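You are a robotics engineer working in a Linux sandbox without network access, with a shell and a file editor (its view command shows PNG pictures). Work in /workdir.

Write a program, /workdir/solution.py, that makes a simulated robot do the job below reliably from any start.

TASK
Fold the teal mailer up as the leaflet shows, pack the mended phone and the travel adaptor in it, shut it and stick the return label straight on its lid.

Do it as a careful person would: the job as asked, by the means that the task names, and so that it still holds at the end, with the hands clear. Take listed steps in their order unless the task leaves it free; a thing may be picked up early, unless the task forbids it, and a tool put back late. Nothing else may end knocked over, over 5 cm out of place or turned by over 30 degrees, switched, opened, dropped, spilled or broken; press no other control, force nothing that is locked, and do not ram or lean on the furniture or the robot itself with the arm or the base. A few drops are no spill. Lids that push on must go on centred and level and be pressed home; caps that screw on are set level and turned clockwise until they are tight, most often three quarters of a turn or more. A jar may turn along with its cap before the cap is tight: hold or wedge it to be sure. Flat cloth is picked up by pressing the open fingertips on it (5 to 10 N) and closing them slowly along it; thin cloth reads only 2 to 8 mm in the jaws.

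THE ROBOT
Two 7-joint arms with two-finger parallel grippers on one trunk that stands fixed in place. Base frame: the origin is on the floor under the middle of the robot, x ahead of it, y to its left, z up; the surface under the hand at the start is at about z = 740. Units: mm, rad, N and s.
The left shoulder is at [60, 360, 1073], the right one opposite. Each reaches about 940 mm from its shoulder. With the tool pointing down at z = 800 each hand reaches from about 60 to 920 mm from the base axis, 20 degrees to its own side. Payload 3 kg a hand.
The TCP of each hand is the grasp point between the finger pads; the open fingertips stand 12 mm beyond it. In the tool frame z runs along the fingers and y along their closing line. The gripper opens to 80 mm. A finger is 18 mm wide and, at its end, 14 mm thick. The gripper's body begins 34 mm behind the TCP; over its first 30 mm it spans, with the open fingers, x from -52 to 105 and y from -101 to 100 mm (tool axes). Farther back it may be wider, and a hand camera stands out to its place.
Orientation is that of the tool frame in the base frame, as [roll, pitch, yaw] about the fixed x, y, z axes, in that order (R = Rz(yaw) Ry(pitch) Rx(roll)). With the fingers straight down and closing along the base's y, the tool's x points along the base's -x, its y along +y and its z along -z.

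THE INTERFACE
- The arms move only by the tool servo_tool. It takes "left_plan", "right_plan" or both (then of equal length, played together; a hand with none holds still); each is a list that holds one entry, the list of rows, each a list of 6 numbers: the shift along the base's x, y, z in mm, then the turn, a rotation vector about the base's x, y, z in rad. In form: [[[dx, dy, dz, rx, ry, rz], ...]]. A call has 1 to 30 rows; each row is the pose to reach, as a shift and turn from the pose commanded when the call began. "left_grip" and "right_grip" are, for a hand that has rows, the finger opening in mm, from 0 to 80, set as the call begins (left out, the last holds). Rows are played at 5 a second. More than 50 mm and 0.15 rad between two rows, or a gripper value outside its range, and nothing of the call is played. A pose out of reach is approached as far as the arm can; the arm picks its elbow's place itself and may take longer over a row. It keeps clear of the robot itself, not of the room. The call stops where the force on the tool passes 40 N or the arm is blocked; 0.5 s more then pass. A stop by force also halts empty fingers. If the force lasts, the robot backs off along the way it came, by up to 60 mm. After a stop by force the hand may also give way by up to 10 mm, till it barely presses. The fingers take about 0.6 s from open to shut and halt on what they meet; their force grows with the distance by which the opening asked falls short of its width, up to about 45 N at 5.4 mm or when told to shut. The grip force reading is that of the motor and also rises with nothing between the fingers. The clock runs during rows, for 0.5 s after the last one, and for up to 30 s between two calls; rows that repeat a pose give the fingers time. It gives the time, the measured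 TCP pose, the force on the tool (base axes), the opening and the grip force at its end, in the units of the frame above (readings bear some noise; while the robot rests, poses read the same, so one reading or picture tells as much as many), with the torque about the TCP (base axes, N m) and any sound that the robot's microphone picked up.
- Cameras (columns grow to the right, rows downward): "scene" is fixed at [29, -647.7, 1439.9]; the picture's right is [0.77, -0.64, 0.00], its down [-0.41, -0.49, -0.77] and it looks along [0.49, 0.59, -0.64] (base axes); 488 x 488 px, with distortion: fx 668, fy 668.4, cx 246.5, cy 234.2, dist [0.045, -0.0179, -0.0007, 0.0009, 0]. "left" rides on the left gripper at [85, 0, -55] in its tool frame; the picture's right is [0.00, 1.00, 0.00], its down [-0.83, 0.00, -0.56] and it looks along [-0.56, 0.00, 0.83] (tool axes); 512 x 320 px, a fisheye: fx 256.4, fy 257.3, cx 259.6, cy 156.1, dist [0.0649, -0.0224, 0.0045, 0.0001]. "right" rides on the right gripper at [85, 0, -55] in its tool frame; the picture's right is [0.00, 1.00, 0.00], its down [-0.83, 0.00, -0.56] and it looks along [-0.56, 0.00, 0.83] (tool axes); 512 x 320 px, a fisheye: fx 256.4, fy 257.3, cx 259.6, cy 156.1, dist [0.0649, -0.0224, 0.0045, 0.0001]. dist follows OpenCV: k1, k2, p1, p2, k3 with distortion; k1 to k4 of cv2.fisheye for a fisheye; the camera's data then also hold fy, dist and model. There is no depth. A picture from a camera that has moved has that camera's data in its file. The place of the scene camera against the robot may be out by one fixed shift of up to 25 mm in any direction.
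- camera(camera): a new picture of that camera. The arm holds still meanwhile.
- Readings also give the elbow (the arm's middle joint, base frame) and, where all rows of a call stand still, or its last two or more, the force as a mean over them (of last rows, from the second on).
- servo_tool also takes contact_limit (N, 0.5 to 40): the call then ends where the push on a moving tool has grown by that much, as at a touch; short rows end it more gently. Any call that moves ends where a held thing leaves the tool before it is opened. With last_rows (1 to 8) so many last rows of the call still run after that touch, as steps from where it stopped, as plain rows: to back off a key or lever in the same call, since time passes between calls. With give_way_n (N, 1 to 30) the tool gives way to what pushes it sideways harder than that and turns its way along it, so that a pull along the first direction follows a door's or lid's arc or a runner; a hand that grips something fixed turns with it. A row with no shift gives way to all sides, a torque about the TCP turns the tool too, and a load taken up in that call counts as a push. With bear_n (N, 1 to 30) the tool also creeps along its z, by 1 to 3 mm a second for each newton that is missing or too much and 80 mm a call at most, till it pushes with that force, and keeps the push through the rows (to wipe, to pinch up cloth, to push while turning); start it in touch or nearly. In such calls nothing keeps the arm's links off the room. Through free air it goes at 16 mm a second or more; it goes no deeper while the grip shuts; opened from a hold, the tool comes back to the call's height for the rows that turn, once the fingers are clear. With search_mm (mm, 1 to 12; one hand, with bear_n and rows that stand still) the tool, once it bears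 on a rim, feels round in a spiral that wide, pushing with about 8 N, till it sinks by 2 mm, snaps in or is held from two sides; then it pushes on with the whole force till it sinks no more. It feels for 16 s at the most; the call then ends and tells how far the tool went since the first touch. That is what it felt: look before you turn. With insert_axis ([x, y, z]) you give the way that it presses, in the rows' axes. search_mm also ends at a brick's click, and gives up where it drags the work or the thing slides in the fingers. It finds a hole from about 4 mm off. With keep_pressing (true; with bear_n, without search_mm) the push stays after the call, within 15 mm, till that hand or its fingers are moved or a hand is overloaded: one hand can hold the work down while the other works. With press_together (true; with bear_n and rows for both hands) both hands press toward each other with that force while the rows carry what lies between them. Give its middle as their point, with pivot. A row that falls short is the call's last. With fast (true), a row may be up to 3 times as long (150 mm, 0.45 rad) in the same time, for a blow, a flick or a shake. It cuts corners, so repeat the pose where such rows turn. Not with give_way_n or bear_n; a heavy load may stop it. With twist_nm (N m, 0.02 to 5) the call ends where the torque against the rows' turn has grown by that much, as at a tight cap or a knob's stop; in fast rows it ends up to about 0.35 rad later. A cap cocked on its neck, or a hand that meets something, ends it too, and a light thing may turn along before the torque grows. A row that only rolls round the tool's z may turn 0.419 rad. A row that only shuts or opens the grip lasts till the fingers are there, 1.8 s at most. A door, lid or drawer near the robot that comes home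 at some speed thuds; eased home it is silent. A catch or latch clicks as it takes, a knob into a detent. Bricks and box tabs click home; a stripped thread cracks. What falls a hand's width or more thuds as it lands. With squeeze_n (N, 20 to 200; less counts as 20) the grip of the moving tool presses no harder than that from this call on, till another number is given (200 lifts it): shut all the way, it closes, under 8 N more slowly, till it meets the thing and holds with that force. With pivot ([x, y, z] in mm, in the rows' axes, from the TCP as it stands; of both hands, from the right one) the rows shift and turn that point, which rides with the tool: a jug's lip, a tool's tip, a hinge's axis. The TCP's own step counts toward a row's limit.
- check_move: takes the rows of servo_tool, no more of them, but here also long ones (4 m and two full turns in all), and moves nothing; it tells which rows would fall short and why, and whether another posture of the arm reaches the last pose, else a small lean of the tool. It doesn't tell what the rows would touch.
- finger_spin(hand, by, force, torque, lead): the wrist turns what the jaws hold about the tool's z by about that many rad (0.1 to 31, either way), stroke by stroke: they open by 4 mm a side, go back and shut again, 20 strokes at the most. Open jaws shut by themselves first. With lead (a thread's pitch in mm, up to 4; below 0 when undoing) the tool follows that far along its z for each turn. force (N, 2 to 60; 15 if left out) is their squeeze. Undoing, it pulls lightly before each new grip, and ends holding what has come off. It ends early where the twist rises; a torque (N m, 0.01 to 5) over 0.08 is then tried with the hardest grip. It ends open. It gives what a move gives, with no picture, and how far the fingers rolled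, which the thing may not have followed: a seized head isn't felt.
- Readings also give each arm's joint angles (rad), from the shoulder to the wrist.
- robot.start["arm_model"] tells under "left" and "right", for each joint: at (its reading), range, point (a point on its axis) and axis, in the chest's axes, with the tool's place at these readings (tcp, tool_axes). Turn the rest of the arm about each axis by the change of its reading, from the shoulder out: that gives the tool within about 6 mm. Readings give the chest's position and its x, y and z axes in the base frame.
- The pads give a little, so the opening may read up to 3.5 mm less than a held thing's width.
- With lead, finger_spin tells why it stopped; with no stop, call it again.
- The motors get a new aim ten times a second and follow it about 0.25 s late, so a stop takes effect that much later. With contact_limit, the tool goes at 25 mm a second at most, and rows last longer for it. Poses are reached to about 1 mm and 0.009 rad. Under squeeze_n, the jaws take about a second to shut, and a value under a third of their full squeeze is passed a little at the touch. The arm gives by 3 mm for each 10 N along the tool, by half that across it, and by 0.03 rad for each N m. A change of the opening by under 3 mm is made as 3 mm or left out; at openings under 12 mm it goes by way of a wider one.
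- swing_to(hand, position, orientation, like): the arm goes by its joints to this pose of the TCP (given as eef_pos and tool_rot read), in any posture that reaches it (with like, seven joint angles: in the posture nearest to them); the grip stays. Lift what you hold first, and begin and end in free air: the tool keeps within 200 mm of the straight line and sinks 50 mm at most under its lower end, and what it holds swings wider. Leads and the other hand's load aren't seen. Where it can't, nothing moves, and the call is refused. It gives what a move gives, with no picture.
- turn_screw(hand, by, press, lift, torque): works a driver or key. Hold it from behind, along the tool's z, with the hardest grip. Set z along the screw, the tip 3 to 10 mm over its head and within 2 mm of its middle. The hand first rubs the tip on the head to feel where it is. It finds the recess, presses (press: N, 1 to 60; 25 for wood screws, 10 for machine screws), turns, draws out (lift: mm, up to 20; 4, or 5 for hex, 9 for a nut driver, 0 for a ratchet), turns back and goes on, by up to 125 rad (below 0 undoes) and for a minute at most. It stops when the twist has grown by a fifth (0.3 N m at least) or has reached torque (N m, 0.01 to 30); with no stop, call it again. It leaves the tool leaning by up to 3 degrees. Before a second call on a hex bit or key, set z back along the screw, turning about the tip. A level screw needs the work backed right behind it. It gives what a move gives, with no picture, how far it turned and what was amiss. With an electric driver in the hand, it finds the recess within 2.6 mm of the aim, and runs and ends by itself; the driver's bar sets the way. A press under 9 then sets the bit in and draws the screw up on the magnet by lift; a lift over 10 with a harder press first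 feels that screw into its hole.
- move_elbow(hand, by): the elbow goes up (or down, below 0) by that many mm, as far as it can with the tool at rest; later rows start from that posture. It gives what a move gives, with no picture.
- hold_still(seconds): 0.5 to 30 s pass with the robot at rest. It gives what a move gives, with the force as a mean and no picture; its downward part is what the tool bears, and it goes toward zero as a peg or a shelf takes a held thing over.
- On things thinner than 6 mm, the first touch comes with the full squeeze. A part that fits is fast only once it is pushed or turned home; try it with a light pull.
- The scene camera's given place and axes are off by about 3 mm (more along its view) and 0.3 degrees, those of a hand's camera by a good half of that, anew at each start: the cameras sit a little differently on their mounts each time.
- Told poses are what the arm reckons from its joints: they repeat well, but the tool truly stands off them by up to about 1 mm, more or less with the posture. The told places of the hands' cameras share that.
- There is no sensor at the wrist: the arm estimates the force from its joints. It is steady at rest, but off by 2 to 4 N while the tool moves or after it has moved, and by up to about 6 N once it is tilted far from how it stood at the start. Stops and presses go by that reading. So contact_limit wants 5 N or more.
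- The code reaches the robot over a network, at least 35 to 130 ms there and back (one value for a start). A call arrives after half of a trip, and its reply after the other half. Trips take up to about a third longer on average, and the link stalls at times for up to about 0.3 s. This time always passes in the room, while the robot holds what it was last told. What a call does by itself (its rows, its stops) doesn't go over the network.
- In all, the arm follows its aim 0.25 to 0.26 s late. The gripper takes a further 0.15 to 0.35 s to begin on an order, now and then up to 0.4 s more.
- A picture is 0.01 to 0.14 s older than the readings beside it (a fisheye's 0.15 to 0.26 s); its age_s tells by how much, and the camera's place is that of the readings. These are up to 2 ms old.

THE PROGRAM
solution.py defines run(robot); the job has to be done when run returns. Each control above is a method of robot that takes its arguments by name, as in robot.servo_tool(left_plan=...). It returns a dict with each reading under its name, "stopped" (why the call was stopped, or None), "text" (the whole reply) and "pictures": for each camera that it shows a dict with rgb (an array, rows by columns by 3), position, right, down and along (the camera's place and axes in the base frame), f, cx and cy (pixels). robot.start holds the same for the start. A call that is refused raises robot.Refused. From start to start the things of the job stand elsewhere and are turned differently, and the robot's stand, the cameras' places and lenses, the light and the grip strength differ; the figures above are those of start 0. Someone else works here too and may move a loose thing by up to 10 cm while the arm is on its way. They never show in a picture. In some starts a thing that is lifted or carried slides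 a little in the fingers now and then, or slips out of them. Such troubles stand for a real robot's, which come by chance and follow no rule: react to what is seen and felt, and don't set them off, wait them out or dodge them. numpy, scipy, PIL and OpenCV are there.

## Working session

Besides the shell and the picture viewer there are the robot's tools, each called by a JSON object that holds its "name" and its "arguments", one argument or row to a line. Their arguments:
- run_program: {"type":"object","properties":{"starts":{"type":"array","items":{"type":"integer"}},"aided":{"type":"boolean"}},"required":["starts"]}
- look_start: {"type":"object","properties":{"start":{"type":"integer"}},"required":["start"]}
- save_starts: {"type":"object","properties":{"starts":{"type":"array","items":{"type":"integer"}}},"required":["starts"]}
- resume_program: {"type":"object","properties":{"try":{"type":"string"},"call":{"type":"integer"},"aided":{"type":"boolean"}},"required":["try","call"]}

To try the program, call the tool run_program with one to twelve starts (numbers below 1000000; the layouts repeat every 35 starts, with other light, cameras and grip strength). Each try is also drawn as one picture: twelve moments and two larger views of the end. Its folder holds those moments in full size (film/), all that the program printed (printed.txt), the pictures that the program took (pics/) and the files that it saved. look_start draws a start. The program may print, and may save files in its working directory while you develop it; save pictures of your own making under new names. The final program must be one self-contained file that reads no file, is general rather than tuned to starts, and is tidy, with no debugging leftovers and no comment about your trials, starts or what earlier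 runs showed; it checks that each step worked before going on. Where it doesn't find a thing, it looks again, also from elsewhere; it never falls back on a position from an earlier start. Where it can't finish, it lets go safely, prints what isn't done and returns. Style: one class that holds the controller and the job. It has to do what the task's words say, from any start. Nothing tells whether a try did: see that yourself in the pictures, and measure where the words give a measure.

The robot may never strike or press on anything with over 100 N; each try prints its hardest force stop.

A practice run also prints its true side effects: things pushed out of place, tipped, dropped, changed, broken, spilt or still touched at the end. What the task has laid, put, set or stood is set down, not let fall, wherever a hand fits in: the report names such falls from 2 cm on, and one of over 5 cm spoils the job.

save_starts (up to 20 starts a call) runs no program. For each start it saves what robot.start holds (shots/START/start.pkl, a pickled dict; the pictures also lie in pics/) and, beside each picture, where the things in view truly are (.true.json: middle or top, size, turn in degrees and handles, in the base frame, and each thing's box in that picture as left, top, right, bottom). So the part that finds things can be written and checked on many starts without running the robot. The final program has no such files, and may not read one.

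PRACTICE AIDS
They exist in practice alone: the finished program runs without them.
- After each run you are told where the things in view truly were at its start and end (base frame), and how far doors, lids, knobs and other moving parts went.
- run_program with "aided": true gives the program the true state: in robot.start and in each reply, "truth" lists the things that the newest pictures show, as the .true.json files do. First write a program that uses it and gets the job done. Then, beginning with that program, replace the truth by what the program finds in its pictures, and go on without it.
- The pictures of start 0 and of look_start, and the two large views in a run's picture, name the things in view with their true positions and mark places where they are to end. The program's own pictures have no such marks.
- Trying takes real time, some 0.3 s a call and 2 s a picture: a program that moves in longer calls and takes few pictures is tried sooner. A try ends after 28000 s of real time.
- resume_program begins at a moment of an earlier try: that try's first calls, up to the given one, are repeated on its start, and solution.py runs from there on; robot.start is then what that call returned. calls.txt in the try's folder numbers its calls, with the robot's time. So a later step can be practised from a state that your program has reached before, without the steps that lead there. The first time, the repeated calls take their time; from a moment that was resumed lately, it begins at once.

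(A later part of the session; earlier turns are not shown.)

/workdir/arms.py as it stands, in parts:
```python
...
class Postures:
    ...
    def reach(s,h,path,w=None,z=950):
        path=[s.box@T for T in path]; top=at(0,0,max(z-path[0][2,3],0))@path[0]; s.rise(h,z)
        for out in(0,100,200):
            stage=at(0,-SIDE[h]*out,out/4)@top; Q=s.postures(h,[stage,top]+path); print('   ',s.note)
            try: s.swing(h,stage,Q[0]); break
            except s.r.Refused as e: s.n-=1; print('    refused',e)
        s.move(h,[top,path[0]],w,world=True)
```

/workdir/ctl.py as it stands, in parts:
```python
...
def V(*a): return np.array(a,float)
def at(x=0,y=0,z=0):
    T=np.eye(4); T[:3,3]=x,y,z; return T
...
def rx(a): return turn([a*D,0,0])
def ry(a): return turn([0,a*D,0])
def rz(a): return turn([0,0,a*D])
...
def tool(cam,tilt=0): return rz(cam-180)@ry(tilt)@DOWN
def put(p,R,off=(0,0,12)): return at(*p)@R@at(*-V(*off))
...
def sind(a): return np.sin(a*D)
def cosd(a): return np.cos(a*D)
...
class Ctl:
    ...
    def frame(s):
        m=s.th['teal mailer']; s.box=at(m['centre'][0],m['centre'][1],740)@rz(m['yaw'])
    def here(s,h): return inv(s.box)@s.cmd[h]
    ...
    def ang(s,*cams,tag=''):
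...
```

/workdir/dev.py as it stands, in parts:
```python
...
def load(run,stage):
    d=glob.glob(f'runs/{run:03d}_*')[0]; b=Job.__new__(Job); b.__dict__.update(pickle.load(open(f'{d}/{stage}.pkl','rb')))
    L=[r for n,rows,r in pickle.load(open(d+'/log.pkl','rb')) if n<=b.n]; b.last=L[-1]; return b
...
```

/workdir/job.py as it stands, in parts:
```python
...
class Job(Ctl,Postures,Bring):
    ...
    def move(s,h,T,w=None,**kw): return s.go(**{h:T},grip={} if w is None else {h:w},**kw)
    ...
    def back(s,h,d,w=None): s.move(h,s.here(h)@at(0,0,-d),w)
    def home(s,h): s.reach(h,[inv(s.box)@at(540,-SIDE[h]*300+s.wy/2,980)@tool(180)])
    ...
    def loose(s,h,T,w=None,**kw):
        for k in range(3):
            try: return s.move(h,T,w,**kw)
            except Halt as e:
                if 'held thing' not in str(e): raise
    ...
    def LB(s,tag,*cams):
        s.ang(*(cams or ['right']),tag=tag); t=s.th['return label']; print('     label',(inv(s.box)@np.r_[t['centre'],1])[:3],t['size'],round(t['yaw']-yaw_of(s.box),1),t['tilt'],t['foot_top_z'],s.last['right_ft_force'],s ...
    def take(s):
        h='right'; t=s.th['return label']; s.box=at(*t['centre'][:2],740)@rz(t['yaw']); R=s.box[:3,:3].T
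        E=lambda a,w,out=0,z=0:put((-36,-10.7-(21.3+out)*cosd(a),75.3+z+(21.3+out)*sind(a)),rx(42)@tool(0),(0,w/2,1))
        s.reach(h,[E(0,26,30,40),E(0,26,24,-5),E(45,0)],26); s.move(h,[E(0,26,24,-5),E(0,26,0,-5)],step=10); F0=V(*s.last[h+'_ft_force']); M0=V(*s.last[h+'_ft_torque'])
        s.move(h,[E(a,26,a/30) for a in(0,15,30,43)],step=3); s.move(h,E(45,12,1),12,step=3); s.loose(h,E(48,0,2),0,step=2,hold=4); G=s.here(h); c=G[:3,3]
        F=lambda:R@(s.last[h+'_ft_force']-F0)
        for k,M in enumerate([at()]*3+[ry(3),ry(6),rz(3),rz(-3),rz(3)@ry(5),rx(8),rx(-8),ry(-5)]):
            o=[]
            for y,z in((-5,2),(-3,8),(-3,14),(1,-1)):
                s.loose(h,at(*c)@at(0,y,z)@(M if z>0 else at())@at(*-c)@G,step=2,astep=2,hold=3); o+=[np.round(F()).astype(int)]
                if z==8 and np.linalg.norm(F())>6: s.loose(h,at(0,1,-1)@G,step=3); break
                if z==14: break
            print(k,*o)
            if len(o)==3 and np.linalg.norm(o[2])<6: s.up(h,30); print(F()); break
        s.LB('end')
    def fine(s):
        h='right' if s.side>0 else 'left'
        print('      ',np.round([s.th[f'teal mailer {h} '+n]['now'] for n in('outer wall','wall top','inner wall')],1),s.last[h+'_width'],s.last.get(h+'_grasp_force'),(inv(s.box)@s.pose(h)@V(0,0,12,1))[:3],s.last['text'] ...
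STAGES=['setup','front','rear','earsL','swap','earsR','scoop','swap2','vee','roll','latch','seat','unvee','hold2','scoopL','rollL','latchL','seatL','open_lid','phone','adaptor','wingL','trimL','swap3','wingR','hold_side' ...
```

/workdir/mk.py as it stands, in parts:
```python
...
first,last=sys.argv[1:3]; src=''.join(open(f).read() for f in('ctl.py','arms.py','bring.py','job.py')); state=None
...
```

{"name": "run_program", "arguments": {
  "starts": [33,11,18,25],
  "aided": true
}}

```text
start 33: the program ran to its end; ended at 37 s after 20 calls; force stops 0; side effects: ret label is still touched; picture: runs/090_start33/film.png
truly, at the start (base frame, mm): teal mailer middle [545.0, 33.0, 741.0], turned -99.0 degrees; mended phone middle [655.0, 378.0, 748.0], turned 86.0 degrees; teal mailer inside top [549.0, 32.0, 743.0], turned -99.0 degrees; travel adaptor middle [496.0, 517.0, 751.0], turned 148.0 degrees; return label middle [546.0, -275.0, 815.0], turned -81.0 degrees; label feeder middle [596.0, -267.0, 777.0], turned -81.0 degrees; teal mailer right lid wing middle [692.0, -92.0, 741.0], turned to 0.0 degrees (shut 90.0, open 0.0); teal mailer right back ear middle [609.0, -86.0, 741.0], turned to 0.0 degrees (shut 90.0, open 0.0); teal mailer right wall top middle [521.0, -120.0, 741.0], turned to -0.0 degrees (shut 90.0, open 0.0); teal mailer right outer wall middle [526.0, -86.0, 741.0], turned to -0.0 degrees (shut 90.0, open 0.0); teal mailer right inner wall middle [516.0, -154.0, 741.0], turned to -0.0 degrees (shut 90.0, open 0.0); teal mailer lid middle [707.0, 7.0, 741.0], turned to -0.0 degrees (shut 90.0, open 0.0); teal mailer left inner wall middle [574.0, 219.0, 741.0], turned to -0.0 degrees (shut 90.0, open 0.0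); teal mailer back wall middle [627.0, 20.0, 741.0], turned to -0.0 degrees (shut 90.0, open 0.0); teal mailer left wall top middle [569.0, 186.0, 741.0], turned to -0.0 degrees (shut 90.0, open 0.0); teal mailer tuck flap middle [784.0, -5.0, 741.0], turned to -0.0 degrees (shut 90.0, open 0.0)
truly, at the end (base frame, mm): teal mailer middle [545.0, 33.0, 741.0], turned -99.0 degrees; mended phone middle [655.0, 378.0, 748.0], turned 86.0 degrees; teal mailer inside top [549.0, 32.0, 743.0], turned -99.0 degrees; travel adaptor middle [496.0, 517.0, 751.0], turned 148.0 degrees; return label middle [537.0, -274.0, 846.0], turned -85.0 degrees; label feeder middle [595.0, -267.0, 777.0], turned -81.0 degrees; teal mailer right inner wall middle [516.0, -154.0, 741.0], turned to -0.0 degrees (shut 90.0, open 0.0); teal mailer right wall top middle [521.0, -120.0, 741.0], turned to -0.0 degrees (shut 90.0, open 0.0); teal mailer right outer wall middle [526.0, -86.0, 741.0], turned to -0.0 degrees (shut 90.0, open 0.0); teal mailer right back ear middle [609.0, -86.0, 741.0], turned to 0.0 degrees (shut 90.0, open 0.0); teal mailer right front ear middle [448.0, -61.0, 741.0], turned to -0.0 degrees (shut 90.0, open 0.0); teal mailer right lid wing middle [692.0, -92.0, 741.0], turned to 0.0 degrees (shut 90.0, open 0.0); drive stand middle [568.0, -525.0, 754.0], turned 0.0 degrees; teal mailer back wall middle [627.0, 20.0, 741.0], turned to -0.0 degrees (shut 90.0, open 0.0); teal mailer front wall middle [463.0, 46.0, 741.0], turned to 0.0 degrees (shut 90.0, open 0.0); teal mailer lid middle [707.0, 7.0, 741.0], turned to -0.0 degrees (shut 90.0, open 0.0)
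truly, parts that move: teal mailer right lid wing turns from 90 (shut) to 0 (open) degrees: 0 at the start, 0 to 0 on the way, 0 at the end; teal mailer right back ear turns from 90 (shut) to 0 (open) degrees: 0 at the start, 0 to 0 on the way, 0 at the end; teal mailer right wall top turns from 90 (shut) to 0 (open) degrees: -0 at the start, -0 to -0 on the way, -0 at the end; teal mailer right outer wall turns from 90 (shut) to 0 (open) degrees: -0 at the start, -0 to -0 on the way, -0 at the end; teal mailer right inner wall turns from 90 (shut) to 0 (open) degrees: -0 at the start, -0 to -0 on the way, -0 at the end; teal mailer lid turns from 90 (shut) to 0 (open) degrees: -0 at the start, -0 to -0 on the way, -0 at the end; teal mailer left inner wall turns from 90 (shut) to 0 (open) degrees: -0 at the start, -0 to -0 on the way, -0 at the end; teal mailer back wall turns from 90 (shut) to 0 (open) degrees: -0 at the start, -0 to -0 on the way, -0 at the end
== take 0 0
    right margin 0.29 out 310 free 60 [1.41, -0.63, -1.36, 2.73, -2.09, 0.47, 0.1]
0 [-1 11  0] [ 2  6 -9]
1 [ 2  6 -1] [  3   6 -11]
2 [1 5 0] [  2   5 -10]
3 [1 1 1] [ 0 -1 -1] [ 1 -1 -2]
[ 0.5  1.  -2.2]
[20] end | base [-304.4   47.2    1. ] yaw -99.0 t0
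     label [ -2.4  -8.7 106. ] [88.0, 64.0, 0.0] -4.0 52 [818.0, 875.0] [0.9, -1.2, -1.0] 0.2

start 11: the program ran to its end; ended at 34 s after 20 calls; force stops 0; side effects: ret label is still touched; picture: runs/090_start11/film.png
truly, at the start (base frame, mm): teal mailer middle [615.0, 148.0, 741.0], turned -124.0 degrees; mended phone middle [818.0, 464.0, 748.0], turned -37.0 degrees; teal mailer inside top [618.0, 146.0, 743.0], turned -124.0 degrees; travel adaptor middle [566.0, 396.0, 751.0], turned 128.0 degrees; return label middle [524.0, -244.0, 815.0], turned -108.0 degrees; teal mailer left front ear middle [606.0, 283.0, 741.0], turned to -0.0 degrees (shut 90.0, open 0.0); teal mailer right inner wall middle [510.0, -9.0, 741.0], turned to -0.0 degrees (shut 90.0, open 0.0); teal mailer right wall top middle [529.0, 19.0, 741.0], turned to -0.0 degrees (shut 90.0, open 0.0); teal mailer front wall middle [546.0, 194.0, 741.0], turned to 0.0 degrees (shut 90.0, open 0.0); teal mailer right outer wall middle [548.0, 48.0, 741.0], turned to -0.0 degrees (shut 90.0, open 0.0); teal mailer right front ear middle [487.0, 104.0, 741.0], turned to -0.0 degrees (shut 90.0, open 0.0); teal mailer right back ear middle [623.0, 14.0, 741.0], turned to 0.0 degrees (shut 90.0, open 0.0); teal mailer left outer wall middle [681.0, 248.0, 741.0], turned to -0.0 degrees (shut 90.0, open 0.0); teal mailer left wall top middle [700.0, 277.0, 741.0], turned to -0.0 degrees (shut 90.0, open 0.0); label feeder middle [573.0, -260.0, 777.0], turned -108.0 degrees; teal mailer left inner wall middle [719.0, 305.0, 741.0], turned to -0.0 degrees (shut 90.0, open 0.0)
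truly, at the end (base frame, mm): teal mailer middle [615.0, 148.0, 741.0], turned -124.0 degrees; mended phone middle [818.0, 464.0, 748.0], turned -37.0 degrees; teal mailer inside top [618.0, 146.0, 743.0], turned -124.0 degrees; travel adaptor middle [566.0, 396.0, 751.0], turned 128.0 degrees; return label middle [516.0, -239.0, 847.0], turned -112.0 degrees; label feeder middle [569.0, -257.0, 777.0], turned -109.0 degrees; teal mailer right inner wall middle [510.0, -9.0, 741.0], turned to -0.0 degrees (shut 90.0, open 0.0); teal mailer right wall top middle [529.0, 19.0, 741.0], turned to -0.0 degrees (shut 90.0, open 0.0); teal mailer right back ear middle [623.0, 14.0, 741.0], turned to 0.0 degrees (shut 90.0, open 0.0); teal mailer right outer wall middle [548.0, 48.0, 741.0], turned to -0.0 degrees (shut 90.0, open 0.0); teal mailer right lid wing middle [696.0, -26.0, 741.0], turned to 0.0 degrees (shut 90.0, open 0.0); teal mailer left front ear middle [606.0, 283.0, 741.0], turned to -0.0 degrees (shut 90.0, open 0.0); laptop disk middle [618.0, -475.0, 797.0], turned 0.0 degrees; teal mailer front wall middle [546.0, 194.0, 741.0], turned to 0.0 degrees (shut 90.0, open 0.0); drive stand middle [618.0, -475.0, 754.0], turned 0.0 degrees; teal mailer right front ear middle [487.0, 104.0, 741.0], turned to -0.0 degrees (shut 90.0, open 0.0)
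truly, parts that move: teal mailer left front ear turns from 90 (shut) to 0 (open) degrees: -0 at the start, -0 to -0 on the way, -0 at the end; teal mailer right inner wall turns from 90 (shut) to 0 (open) degrees: -0 at the start, -0 to -0 on the way, -0 at the end; teal mailer right wall top turns from 90 (shut) to 0 (open) degrees: -0 at the start, -0 to -0 on the way, -0 at the end; teal mailer front wall turns from 90 (shut) to 0 (open) degrees: 0 at the start, 0 to 0 on the way, 0 at the end; teal mailer right outer wall turns from 90 (shut) to 0 (open) degrees: -0 at the start, -0 to -0 on the way, -0 at the end; teal mailer right front ear turns from 90 (shut) to 0 (open) degrees: -0 at the start, -0 to -0 on the way, -0 at the end; teal mailer right back ear turns from 90 (shut) to 0 (open) degrees: 0 at the start, 0 to 0 on the way, 0 at the end; teal mailer left outer wall turns from 90 (shut) to 0 (open) degrees: -0 at the start, -0 to -0 on the way, -0 at the end
== take 0 0
    right margin 0.37 out 327 free 60 [-0.0, -0.16, 0.4, 2.67, -1.49, 0.4, 0.51]
0 [ 0  9 -2] [ 2  4 -6]
1 [ 3  4 -6] [  4   3 -13]
2 [-1  3 -6] [  1   1 -11]
3 [ 1 -1  0] [ 1  2 -1] [ 1  1 -2]
[ 0.6  2.2 -0.5]
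[20] end | base [-400.9  -34.6    1. ] yaw -124.0 t0
     label [ -2.3  -9.2 107. ] [88.0, 64.0, 0.0] -4.0 52 [819.0, 875.0] [1.5, -4.7, 1.2] 0.1

start 18: the program ran to its end; ended at 36 s after 20 calls; force stops 0; side effects: ret label is still touched; picture: runs/090_start18/film.png
truly, at the start (base frame, mm): teal mailer middle [627.0, 129.0, 741.0], turned -161.0 degrees; mended phone middle [738.0, 386.0, 748.0], turned -52.0 degrees; teal mailer inside top [628.0, 126.0, 743.0], turned -161.0 degrees; travel adaptor middle [432.0, 356.0, 751.0], turned -173.0 degrees; return label middle [591.0, -208.0, 815.0], turned -98.0 degrees; teal mailer right back ear middle [552.0, 17.0, 741.0], turned to 0.0 degrees (shut 90.0, open 0.0); teal mailer right lid wing middle [587.0, -59.0, 741.0], turned to 0.0 degrees (shut 90.0, open 0.0); teal mailer right inner wall middle [449.0, 67.0, 741.0], turned to -0.0 degrees (shut 90.0, open 0.0); teal mailer right wall top middle [481.0, 78.0, 741.0], turned to -0.0 degrees (shut 90.0, open 0.0); teal mailer right outer wall middle [514.0, 90.0, 741.0], turned to -0.0 degrees (shut 90.0, open 0.0); label feeder middle [642.0, -215.0, 777.0], turned -98.0 degrees; teal mailer lid middle [681.0, -26.0, 741.0], turned to -0.0 degrees (shut 90.0, open 0.0); teal mailer back wall middle [654.0, 51.0, 741.0], turned to -0.0 degrees (shut 90.0, open 0.0); teal mailer right front ear middle [498.0, 171.0, 741.0], turned to -0.0 degrees (shut 90.0, open 0.0); teal mailer tuck flap middle [707.0, -99.0, 741.0], turned to -0.0 degrees (shut 90.0, open 0.0); teal mailer front wall middle [599.0, 207.0, 741.0], turned to 0.0 degrees (shut 90.0, open 0.0)
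truly, at the end (base frame, mm): teal mailer middle [627.0, 129.0, 741.0], turned -161.0 degrees; mended phone middle [738.0, 386.0, 748.0], turned -52.0 degrees; teal mailer inside top [628.0, 126.0, 743.0], turned -161.0 degrees; travel adaptor middle [432.0, 356.0, 751.0], turned -173.0 degrees; return label middle [583.0, -205.0, 846.0], turned -102.0 degrees; label feeder middle [638.0, -213.0, 777.0], turned -98.0 degrees; teal mailer right lid wing middle [587.0, -59.0, 741.0], turned to 0.0 degrees (shut 90.0, open 0.0); teal mailer tuck flap middle [707.0, -99.0, 741.0], turned to -0.0 degrees (shut 90.0, open 0.0); teal mailer lid middle [681.0, -26.0, 741.0], turned to -0.0 degrees (shut 90.0, open 0.0); teal mailer right back ear middle [552.0, 17.0, 741.0], turned to 0.0 degrees (shut 90.0, open 0.0); teal mailer back wall middle [654.0, 51.0, 741.0], turned to -0.0 degrees (shut 90.0, open 0.0); teal mailer right wall top middle [481.0, 78.0, 741.0], turned to -0.0 degrees (shut 90.0, open 0.0); teal mailer right inner wall middle [449.0, 67.0, 741.0], turned to -0.0 degrees (shut 90.0, open 0.0); teal mailer right outer wall middle [514.0, 90.0, 741.0], turned to -0.0 degrees (shut 90.0, open 0.0); teal mailer left lid wing middle [776.0, 8.0, 741.0], turned to 0.0 degrees (shut 90.0, open 0.0); teal mailer left back ear middle [755.0, 88.0, 741.0], turned to 0.0 degrees (shut 90.0, open 0.0)
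truly, parts that move: teal mailer right back ear turns from 90 (shut) to 0 (open) degrees: 0 at the start, 0 to 0 on the way, 0 at the end; teal mailer right lid wing turns from 90 (shut) to 0 (open) degrees: 0 at the start, 0 to 0 on the way, 0 at the end; teal mailer right inner wall turns from 90 (shut) to 0 (open) degrees: -0 at the start, -0 to -0 on the way, -0 at the end; teal mailer right wall top turns from 90 (shut) to 0 (open) degrees: -0 at the start, -0 to -0 on the way, -0 at the end; teal mailer right outer wall turns from 90 (shut) to 0 (open) degrees: -0 at the start, -0 to -0 on the way, -0 at the end; teal mailer lid turns from 90 (shut) to 0 (open) degrees: -0 at the start, -0 to -0 on the way, -0 at the end; teal mailer back wall turns from 90 (shut) to 0 (open) degrees: -0 at the start, -0 to -0 on the way, -0 at the end; teal mailer right front ear turns from 90 (shut) to 0 (open) degrees: -0 at the start, -0 to -0 on the way, -0 at the end
== take 0 0
    right margin 0.40 out 330 free 60 [-0.04, 0.03, 0.39, 2.47, -1.65, 0.33, 0.46]
0 [-2  7 -4] [  0   5 -12]
1 [-4  2 -9] [  1   3 -11]
2 [-2  0 -7] [ -4   3 -10]
3 [-3 -3  1] [-1  1  1] [ 0  2 -1]
[-1.3  1.5 -1.5]
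[20] end | base [-338.7  -11.3    1. ] yaw -161.0 t0
     label [ -1.9  -8.3 106. ] [88.0, 64.0, 0.0] -4.0 52 [818.0, 875.0] [0.8, 0.2, 0.0] 0.0

start 25: the program ran to its end; ended at 36 s after 20 calls; force stops 0; side effects: ret label is still touched; picture: runs/090_start25/film.png
truly, at the start (base frame, mm): teal mailer middle [507.0, -31.0, 741.0], turned -74.0 degrees; mended phone middle [646.0, 291.0, 748.0], turned -143.0 degrees; teal mailer inside top [511.0, -30.0, 743.0], turned -74.0 degrees; travel adaptor middle [551.0, 406.0, 751.0], turned -168.0 degrees; return label middle [646.0, -243.0, 815.0], turned -84.0 degrees; label feeder middle [696.0, -238.0, 777.0], turned -84.0 degrees; teal mailer right inner wall middle [560.0, -212.0, 741.0], turned to -0.0 degrees (shut 90.0, open 0.0); teal mailer right wall top middle [550.0, -179.0, 741.0], turned to -0.0 degrees (shut 90.0, open 0.0); teal mailer right outer wall middle [541.0, -146.0, 741.0], turned to -0.0 degrees (shut 90.0, open 0.0); teal mailer right front ear middle [459.0, -157.0, 741.0], turned to -0.0 degrees (shut 90.0, open 0.0); teal mailer right back ear middle [616.0, -111.0, 741.0], turned to 0.0 degrees (shut 90.0, open 0.0); teal mailer left inner wall middle [454.0, 150.0, 741.0], turned to -0.0 degrees (shut 90.0, open 0.0); teal mailer right lid wing middle [693.0, -81.0, 741.0], turned to 0.0 degrees (shut 90.0, open 0.0); teal mailer front wall middle [428.0, -54.0, 741.0], turned to 0.0 degrees (shut 90.0, open 0.0); teal mailer back wall middle [587.0, -8.0, 741.0], turned to -0.0 degrees (shut 90.0, open 0.0); teal mailer left wall top middle [464.0, 118.0, 741.0], turned to -0.0 degrees (shut 90.0, open 0.0)
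truly, at the end (base frame, mm): teal mailer middle [507.0, -31.0, 741.0], turned -74.0 degrees; mended phone middle [646.0, 291.0, 748.0], turned -143.0 degrees; teal mailer inside top [511.0, -30.0, 743.0], turned -74.0 degrees; travel adaptor middle [551.0, 406.0, 751.0], turned -168.0 degrees; return label middle [635.0, -242.0, 847.0], turned -88.0 degrees; label feeder middle [692.0, -237.0, 777.0], turned -85.0 degrees; teal mailer right inner wall middle [560.0, -212.0, 741.0], turned to -0.0 degrees (shut 90.0, open 0.0); teal mailer right wall top middle [550.0, -179.0, 741.0], turned to -0.0 degrees (shut 90.0, open 0.0); teal mailer right outer wall middle [541.0, -146.0, 741.0], turned to -0.0 degrees (shut 90.0, open 0.0); teal mailer right back ear middle [616.0, -111.0, 741.0], turned to 0.0 degrees (shut 90.0, open 0.0); teal mailer right lid wing middle [693.0, -81.0, 741.0], turned to 0.0 degrees (shut 90.0, open 0.0); teal mailer right front ear middle [459.0, -157.0, 741.0], turned to -0.0 degrees (shut 90.0, open 0.0); teal mailer back wall middle [587.0, -8.0, 741.0], turned to -0.0 degrees (shut 90.0, open 0.0); teal mailer lid middle [665.0, 15.0, 741.0], turned to -0.0 degrees (shut 90.0, open 0.0); teal mailer front wall middle [428.0, -54.0, 741.0], turned to 0.0 degrees (shut 90.0, open 0.0); teal mailer tuck flap middle [740.0, 37.0, 741.0], turned to -0.0 degrees (shut 90.0, open 0.0)
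truly, parts that move: teal mailer right inner wall turns from 90 (shut) to 0 (open) degrees: -0 at the start, -0 to -0 on the way, -0 at the end; teal mailer right wall top turns from 90 (shut) to 0 (open) degrees: -0 at the start, -0 to -0 on the way, -0 at the end; teal mailer right outer wall turns from 90 (shut) to 0 (open) degrees: -0 at the start, -0 to -0 on the way, -0 at the end; teal mailer right front ear turns from 90 (shut) to 0 (open) degrees: -0 at the start, -0 to -0 on the way, -0 at the end; teal mailer right back ear turns from 90 (shut) to 0 (open) degrees: 0 at the start, 0 to 0 on the way, 0 at the end; teal mailer left inner wall turns from 90 (shut) to 0 (open) degrees: -0 at the start, -0 to -0 on the way, -0 at the end; teal mailer right lid wing turns from 90 (shut) to 0 (open) degrees: 0 at the start, 0 to 0 on the way, 0 at the end; teal mailer front wall turns from 90 (shut) to 0 (open) degrees: 0 at the start, 0 to 0 on the way, 0 at the end
== take 0 0
    right margin 0.40 out 330 free 60 [-0.56, 0.18, 0.72, 2.32, -2.04, 0.13, 0.42]
0 [ 0  8 -2] [ 0  3 -9]
1 [-2  1 -5] [  0   0 -12]
2 [-2  0 -7] [ -3  -2 -11]
3 [-3 -1  0] [-3 -1  0] [-2 -1 -2]
[ 0.1 -2.  -0.9]
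[20] end | base [-225.4 -116.1    1. ] yaw -74.0 t0
     label [ -2.1 -10.8 107. ] [88.0, 64.0, 0.0] -4.0 52 [818.0, 875.0] [-1.6, -2.1, -0.1] 0.1
```

```bash
cd /workdir && cp job.py job_s10.py && python3 - <<'E'
s=open('job.py').read()
a=s.index("        for k,M in enumerate([at()]*3"); b=s.index("    def fine(s):")
s=s[:a]+'''        for k in range(10):
            s.loose(h,at(0,-3,8)@G,step=2,hold=8); print(k,np.round(F()),end=' ')
            if np.linalg.norm(F())<4: break
        for k in range(6):
            s.loose(h,at(0,1,-1)@G,step=2,hold=3); print('\\n',k,np.round(F()),end=' ')
            s.loose(h,at(0,-3,8)@G,step=2,hold=3); print(k,np.round(F()),end=' ')
            if np.linalg.norm(F())<4: break
'''+s[b:]
open('job.py','w').write(s)
E
python3 mk.py take take
```

```text
(no output)
```

{"name": "run_program", "arguments": {
  "starts": [18],
  "aided": true
}}

```text
start 18: the program ran to its end; ended at 62 s after 28 calls; force stops 0; side effects: ret label is still touched; picture: runs/091_start18/film.png
truly, at the start (base frame, mm): teal mailer middle [627.0, 129.0, 741.0], turned -161.0 degrees; mended phone middle [738.0, 386.0, 748.0], turned -52.0 degrees; teal mailer inside top [628.0, 126.0, 743.0], turned -161.0 degrees; travel adaptor middle [432.0, 356.0, 751.0], turned -173.0 degrees; return label middle [591.0, -208.0, 815.0], turned -98.0 degrees; teal mailer right back ear middle [552.0, 17.0, 741.0], turned to 0.0 degrees (shut 90.0, open 0.0); teal mailer right lid wing middle [587.0, -59.0, 741.0], turned to 0.0 degrees (shut 90.0, open 0.0); teal mailer right inner wall middle [449.0, 67.0, 741.0], turned to -0.0 degrees (shut 90.0, open 0.0); teal mailer right wall top middle [481.0, 78.0, 741.0], turned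 to -0.0 degrees (shut 90.0, open 0.0); teal mailer right outer wall middle [514.0, 90.0, 741.0], turned to -0.0 degrees (shut 90.0, open 0.0); label feeder middle [642.0, -215.0, 777.0], turned -98.0 degrees; teal mailer lid middle [681.0, -26.0, 741.0], turned to -0.0 degrees (shut 90.0, open 0.0); teal mailer back wall middle [654.0, 51.0, 741.0], turned to -0.0 degrees (shut 90.0, open 0.0); teal mailer right front ear middle [498.0, 171.0, 741.0], turned to -0.0 degrees (shut 90.0, open 0.0); teal mailer tuck flap middle [707.0, -99.0, 741.0], turned to -0.0 degrees (shut 90.0, open 0.0); teal mailer front wall middle [599.0, 207.0, 741.0], turned to 0.0 degrees (shut 90.0, open 0.0)
truly, at the end (base frame, mm): teal mailer middle [627.0, 129.0, 741.0], turned -161.0 degrees; mended phone middle [738.0, 386.0, 748.0], turned -52.0 degrees; teal mailer inside top [628.0, 126.0, 743.0], turned -161.0 degrees; travel adaptor middle [432.0, 356.0, 751.0], turned -173.0 degrees; return label middle [590.0, -206.0, 827.0], turned -98.0 degrees; label feeder middle [639.0, -213.0, 780.0], turned -98.0 degrees; teal mailer right lid wing middle [587.0, -59.0, 741.0], turned to 0.0 degrees (shut 90.0, open 0.0); teal mailer tuck flap middle [707.0, -99.0, 741.0], turned to -0.0 degrees (shut 90.0, open 0.0); teal mailer lid middle [681.0, -26.0, 741.0], turned to -0.0 degrees (shut 90.0, open 0.0); teal mailer right back ear middle [552.0, 17.0, 741.0], turned to 0.0 degrees (shut 90.0, open 0.0); teal mailer back wall middle [654.0, 51.0, 741.0], turned to -0.0 degrees (shut 90.0, open 0.0); teal mailer right wall top middle [481.0, 78.0, 741.0], turned to -0.0 degrees (shut 90.0, open 0.0); teal mailer right outer wall middle [514.0, 90.0, 741.0], turned to -0.0 degrees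 (shut 90.0, open 0.0); teal mailer right inner wall middle [449.0, 67.0, 741.0], turned to -0.0 degrees (shut 90.0, open 0.0); teal mailer left lid wing middle [776.0, 8.0, 741.0], turned to 0.0 degrees (shut 90.0, open 0.0); teal mailer left back ear middle [755.0, 88.0, 741.0], turned to 0.0 degrees (shut 90.0, open 0.0)
truly, parts that move: teal mailer right back ear turns from 90 (shut) to 0 (open) degrees: 0 at the start, 0 to 0 on the way, 0 at the end; teal mailer right lid wing turns from 90 (shut) to 0 (open) degrees: 0 at the start, 0 to 0 on the way, 0 at the end; teal mailer right inner wall turns from 90 (shut) to 0 (open) degrees: -0 at the start, -0 to -0 on the way, -0 at the end; teal mailer right wall top turns from 90 (shut) to 0 (open) degrees: -0 at the start, -0 to -0 on the way, -0 at the end; teal mailer right outer wall turns from 90 (shut) to 0 (open) degrees: -0 at the start, -0 to -0 on the way, -0 at the end; teal mailer lid turns from 90 (shut) to 0 (open) degrees: -0 at the start, -0 to -0 on the way, -0 at the end; teal mailer back wall turns from 90 (shut) to 0 (open) degrees: -0 at the start, -0 to -0 on the way, -0 at the end; teal mailer right front ear turns from 90 (shut) to 0 (open) degrees: -0 at the start, -0 to -0 on the way, -0 at the end
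== take 0 0
    right margin 0.40 out 330 free 60 [-0.04, 0.03, 0.39, 2.47, -1.65, 0.33, 0.46]
0 [ -1.   4. -12.] 1 [ -0.   3. -11.] 2 [ -2.   3. -11.] 3 [ -4.   2. -10.] 4 [ -4.   1. -10.] 5 [ -4.   1. -10.] 6 [ -3.   1. -10.] 7 [ -3.   1. -10.] 8 [ -3.   2. -10.] 9 [ -3.   2. -10.] 
 0 [  2. -13.   6.] 0 [ -1.   3. -10.] 
 1 [  1. -13.   3.] 1 [ -4.   2. -12.] 
 2 [ -1. -13.   3.] 2 [ -1.   3. -11.] 
 3 [ -1. -12.   3.] 3 [ -4.   2. -10.] 
 4 [ -0. -13.   5.] 4 [-3.  1. -9.] 
 5 [ -1. -13.   5.] 5 [ -3.   1. -10.]
```

```bash
cd /workdir && cp job_s10.py job.py && python3 - <<'E'
import json,glob,collections
c=collections.Counter()
for f in glob.glob('shots/*/pics/*.true.json'):
    d=json.load(open(f))
    for t in (d if isinstance(d,list) else d.get('things',[])): c[t['name']]+=1
print([k for k in c if 'mailer' not in k]); print([k for k in c if 'mailer' in k and not any(w in k for w in('wall','ear','wing'))])
d=json.load(open('shots/0/pics/000_scene.true.json'))
for t in (d if isinstance(d,list) else d.get('things',[])):
    if 'label' in t['name'] or 'goal' in t['name'] or 'leaf' in t['name'] or 'inside' in t['name']: print(t)
E
ls runs/074_start33/pics | tail -8; cat vis.py
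```

```text
['mended phone', 'travel adaptor', 'return label', 'label feeder']
['teal mailer', 'teal mailer inside', 'teal mailer lid', 'teal mailer tuck flap', 'mailer leaflet']
{'name': 'teal mailer inside', 'top': [535.0, -61.0, 743.0], 'size': [132.0, 76.0], 'yaw': -57.0}
{'name': 'return label', 'centre': [414.0, -383.0, 815.0], 'size': [88.0, 64.0, 0.0], 'yaw': -66.0, 'tilt': 0, 'foot_top_z': [815.0, 816.0], 'box': [298, 371, 394, 446]}
{'name': 'label feeder', 'centre': [460.0, -362.0, 777.0], 'size': [120.0, 118.0, 75.0], 'yaw': -66.0, 'tilt': 0, 'foot_top_z': [740.0, 815.0], 'box': [293, 325, 424, 464]}
505_right.json
505_right.png
506_left.json
506_left.png
508_right.json
508_right.png
509_left.json
509_left.png
import numpy as np, cv2, pickle, json
from PIL import Image, ImageDraw
def project(c,P):
    P=np.asarray(P,float); d=P-np.asarray(c['position'])
    x=d@np.asarray(c['right']); y=d@np.asarray(c['down']); z=d@np.asarray(c['along'])
    k=c['dist']
    if c['model']=='fisheye':
        r=np.hypot(x,y)+1e-9; t=np.arctan2(r,z); t2=t*t
        td=t*(1+t2*(k[0]+t2*(k[1]+t2*(k[2]+t2*k[3]))))
        u,v=x/r*td,y/r*td
    else:
        a,b=x/z,y/z; r2=a*a+b*b; g=1+r2*(k[0]+r2*(k[1]+r2*k[4]))
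        u=a*g+2*k[2]*a*b+k[3]*(r2+2*a*a); v=b*g+k[2]*(r2+2*b*b)+2*k[3]*a*b
    return np.stack([c['cx']+c['f']*u,c['cy']+c['fy']*v],-1)
def ortho(c,o,ex,ey,xr,yr,res=0.5):
    xs=np.arange(xr[0],xr[1],res); ys=np.arange(yr[1],yr[0],-res)
    X,Y=np.meshgrid(xs,ys)
    P=np.asarray(o,float)+X[...,None]*np.asarray(ex)+Y[...,None]*np.asarray(ey)
    uv=project(c,P).astype(np.float32)
    return cv2.remap(c['rgb'],uv[...,0],uv[...,1],cv2.INTER_CUBIC)
def grid(im,xr,yr,res,step=20):
    I=Image.fromarray(im); d=ImageDraw.Draw(I,'RGBA')
    for x in range(int(np.ceil(xr[0]/step))*step,int(xr[1]),step):
        u=(x-xr[0])/res; d.line([(u,0),(u,I.height)],fill=(255,255,0,50)); d.text((u+2,2),str(x),fill=(255,0,0))
    for y in range(int(np.ceil(yr[0]/step))*step,int(yr[1]),step):
        v=(yr[1]-y)/res; d.line([(0,v),(I.width,v)],fill=(255,255,0,50)); d.text((2,v),str(y),fill=(255,0,0))
    return np.array(I)
def loadpic(f):
    c=json.load(open(f[:-4]+'.json')); c['rgb']=np.array(Image.open(f).convert('RGB')); return c
```

```bash
cd /workdir && python3 - <<'E'
import json,glob,numpy as np,cv2
from PIL import Image
out=[]
for k in range(35):
    best=None
    for cam in('scene','left','right'):
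        d=json.load(open(f'shots/{k}/pics/000_{cam}.true.json'))
        for t in (d if isinstance(d,list) else d.get('things',[])):
            if 'leaflet' in t['name']: print(k,cam,t) if k<6 else 0
E
ls v | head -50; ls runs/035_start33/pics | head -30
```

```text
a.png
all.txt
keep2.pkl
keep3.pkl
m1.png
o.txt
st1.pkl
st10.pkl
st11.pkl
st12.pkl
st13.pkl
st14.pkl
st15.pkl
st16.pkl
st17.pkl
st18.pkl
st19.pkl
st2.pkl
st20.pkl
st21.pkl
st22.pkl
st23.pkl
st24.pkl
st25.pkl
st26.pkl
st27.pkl
st28.pkl
st3.pkl
st4.pkl
st5.pkl
st6.pkl
st7.pkl
st8.pkl
st9.pkl
000_left.json
000_left.png
000_right.json
000_right.png
000_scene.json
000_scene.png
002_left.json
002_left.png
003_right.json
003_right.png
004_scene.json
004_scene.png
```

```bash
cd /workdir && python3 - <<'E'
import numpy as np
from PIL import Image
ims=[Image.open(f'shots/{k}/pics/000_scene.png').convert('RGB') for k in range(35)]
W=Image.new('RGB',(7*270,5*270))
for k,i in enumerate(ims): W.paste(i.resize((270,270),Image.LANCZOS),((k%7)*270,(k//7)*270))
W.save('v/a.png')
E
```

```text
(no output)
```

View /workdir/v/a.png

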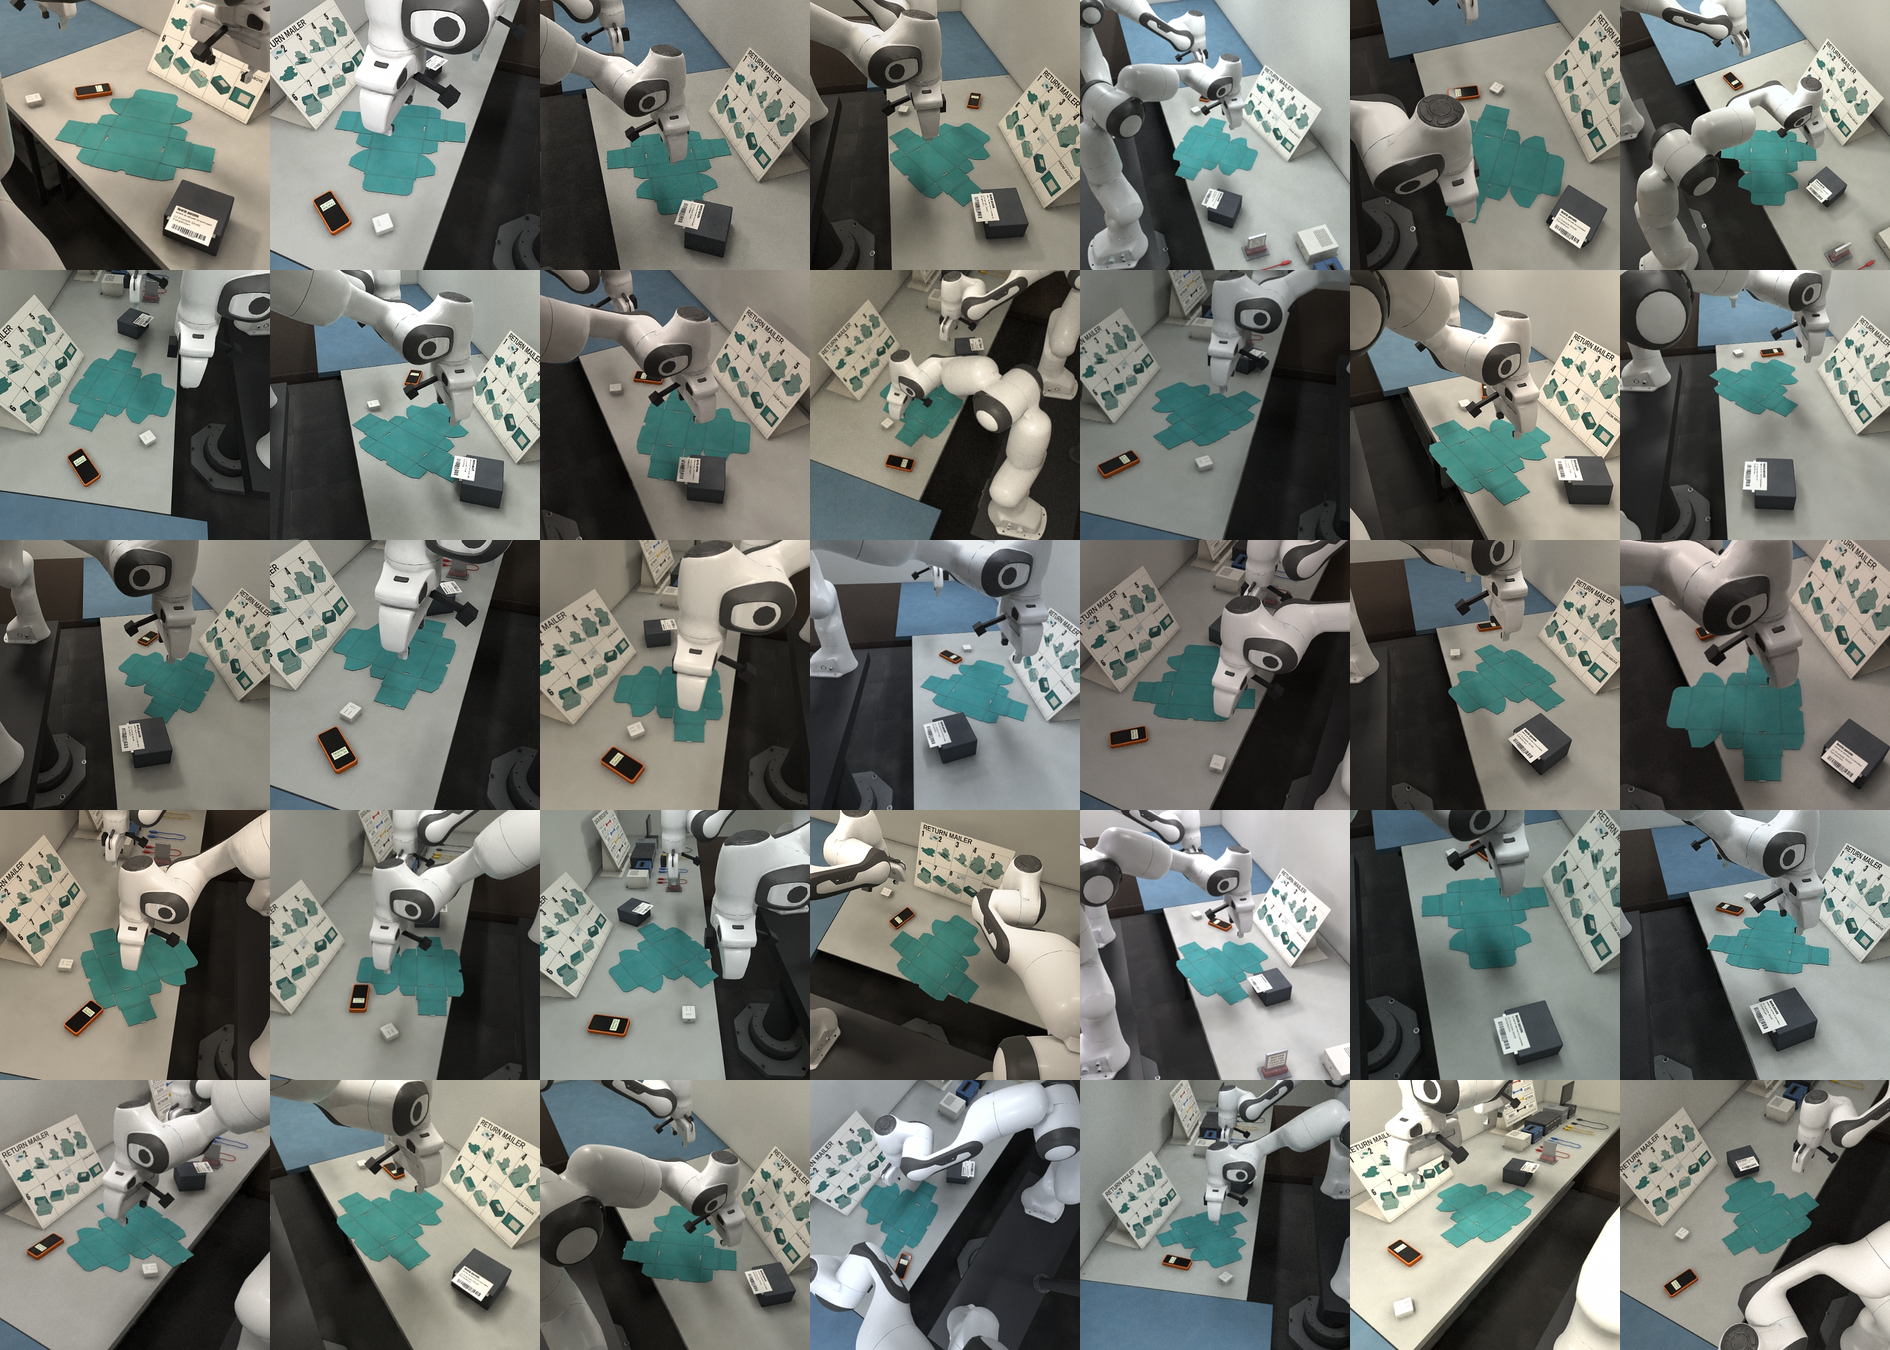

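```bash
cd /workdir && python3 - <<'E'
import numpy as np
from PIL import Image
C={0:(243,96),2:(760-540,150),3:(1033-810,140),4:(1284-1080,138),6:(1836-1620,155),11:(1128-1080,0),12:(1563-1350,425-270),19:(1563-1350,680-540),29:(494-270,1240-1080),30:(760-540,1255-1080),27:(1848-1620,950-810)}
del C[11]
W=Image.new('RGB',(5*380,2*380))
for i,(k,(u,v)) in enumerate(C.items()):
    u*=488/270; v*=488/270
    W.paste(Image.open(f'shots/{k}/pics/000_scene.png').convert('RGB').crop((int(u-38),int(v-38),int(u+38),int(v+38))).resize((380,380),Image.BICUBIC),((i%5)*380,(i//5)*380))
W.save('v/a.png')
E
```

```text
(no output)
```

View /workdir/v/a.png

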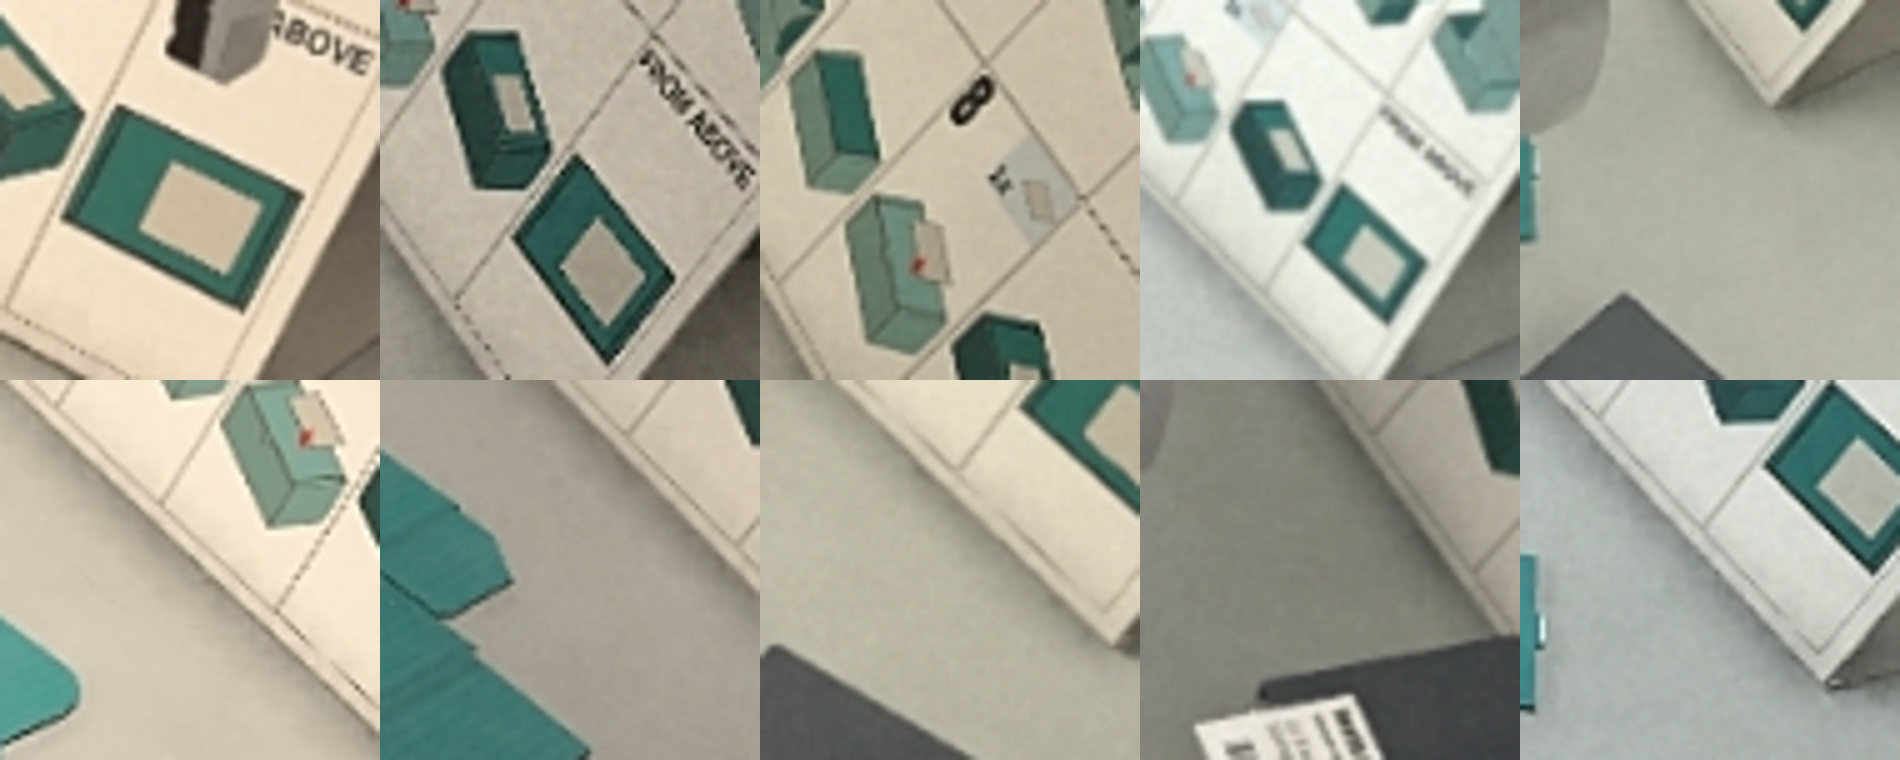

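```bash
cd /workdir && python3 - <<'E'
s=open('job.py').read()
a=s.index("    def take(s):"); b=s.index("    def fine(s):")
s=s[:a]+'''    def tab(s,a,w,out=0,z=0,b=0): return put((-36,32-42.7*cosd(b)-(21.3+out)*cosd(a),z+42.7*sind(b)+(21.3+out)*sind(a)),rx(42)@tool(0),(0,w/2,1))
    def take(s):
        h='right'; s.home(h); s.ang(h,'scene'); t=s.th['return label']; keep=s.box; s.box=at(*t['centre'][:2],815.3)@rz(t['yaw']); E=s.tab
        s.reach(h,[E(0,26,30,40),E(0,26,24,-5),E(45,0)],26); s.move(h,[E(0,26,24,-5),E(0,26,0,-5)],step=10)
        s.move(h,[E(a,26,a/30) for a in(0,15,30,43)],step=3); F0=V(*s.last[h+'_ft_force']); s.move(h,E(45,12,1),12,step=3); s.loose(h,E(48,0,2),0,step=2,hold=4); G=s.here(h); c=G[:3,3]
        for twist in(3,3,4,5,3,6):
            for y,z in((-5,2),(-3,8),(-3,14)):
                s.loose(h,at(*c)@at(0,y,z)@ry(twist)@at(*-c)@G,step=2,astep=2,hold=3); F=np.linalg.norm(s.last[h+'_ft_force']-F0); print(twist,y,z,round(F))
                if z>2 and F>6: break
            else: break
            s.loose(h,at(0,1,-1)@G,step=3)
        s.move(h,at(0,-10,60)@G,step=15); s.LB('off'); s.box=keep
    def stick(s):
        h='right'; s.frame(); s.box=s.box@at(20,1,66); E=s.tab
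        s.reach(h,[E(48,0,2,50,52),E(48,0,2,0,0)]); s.move(h,E(48,0,2,6,52),step=15)
        s.reach('left',[at(-60,0,130)@rz(0)@tool(180,0)],0); s.LB('hover','left')
        s.move(h,[E(48,0,2,0,b) for b in(52,40)],step=3); s.LB('edge','left')
        s.move(h,[E(48,0,2,0,b) for b in(30,20,10,4)],step=3); s.LB('down','left')
        s.loose(h,E(48,8,4,1,4),8,step=2,hold=3); s.LB('open','left')
        s.loose(h,E(40,8,30,1,4),step=4); s.LB('out','left'); s.back(h,50); s.LB('away','left')
'''+s[b:]
s=s.replace("'shut','take']","'shut','take','stick']")
open('job.py','w').write(s)
E
python3 mk.py take stick 74 end
```

```text
resume 074_start33 call 448
```

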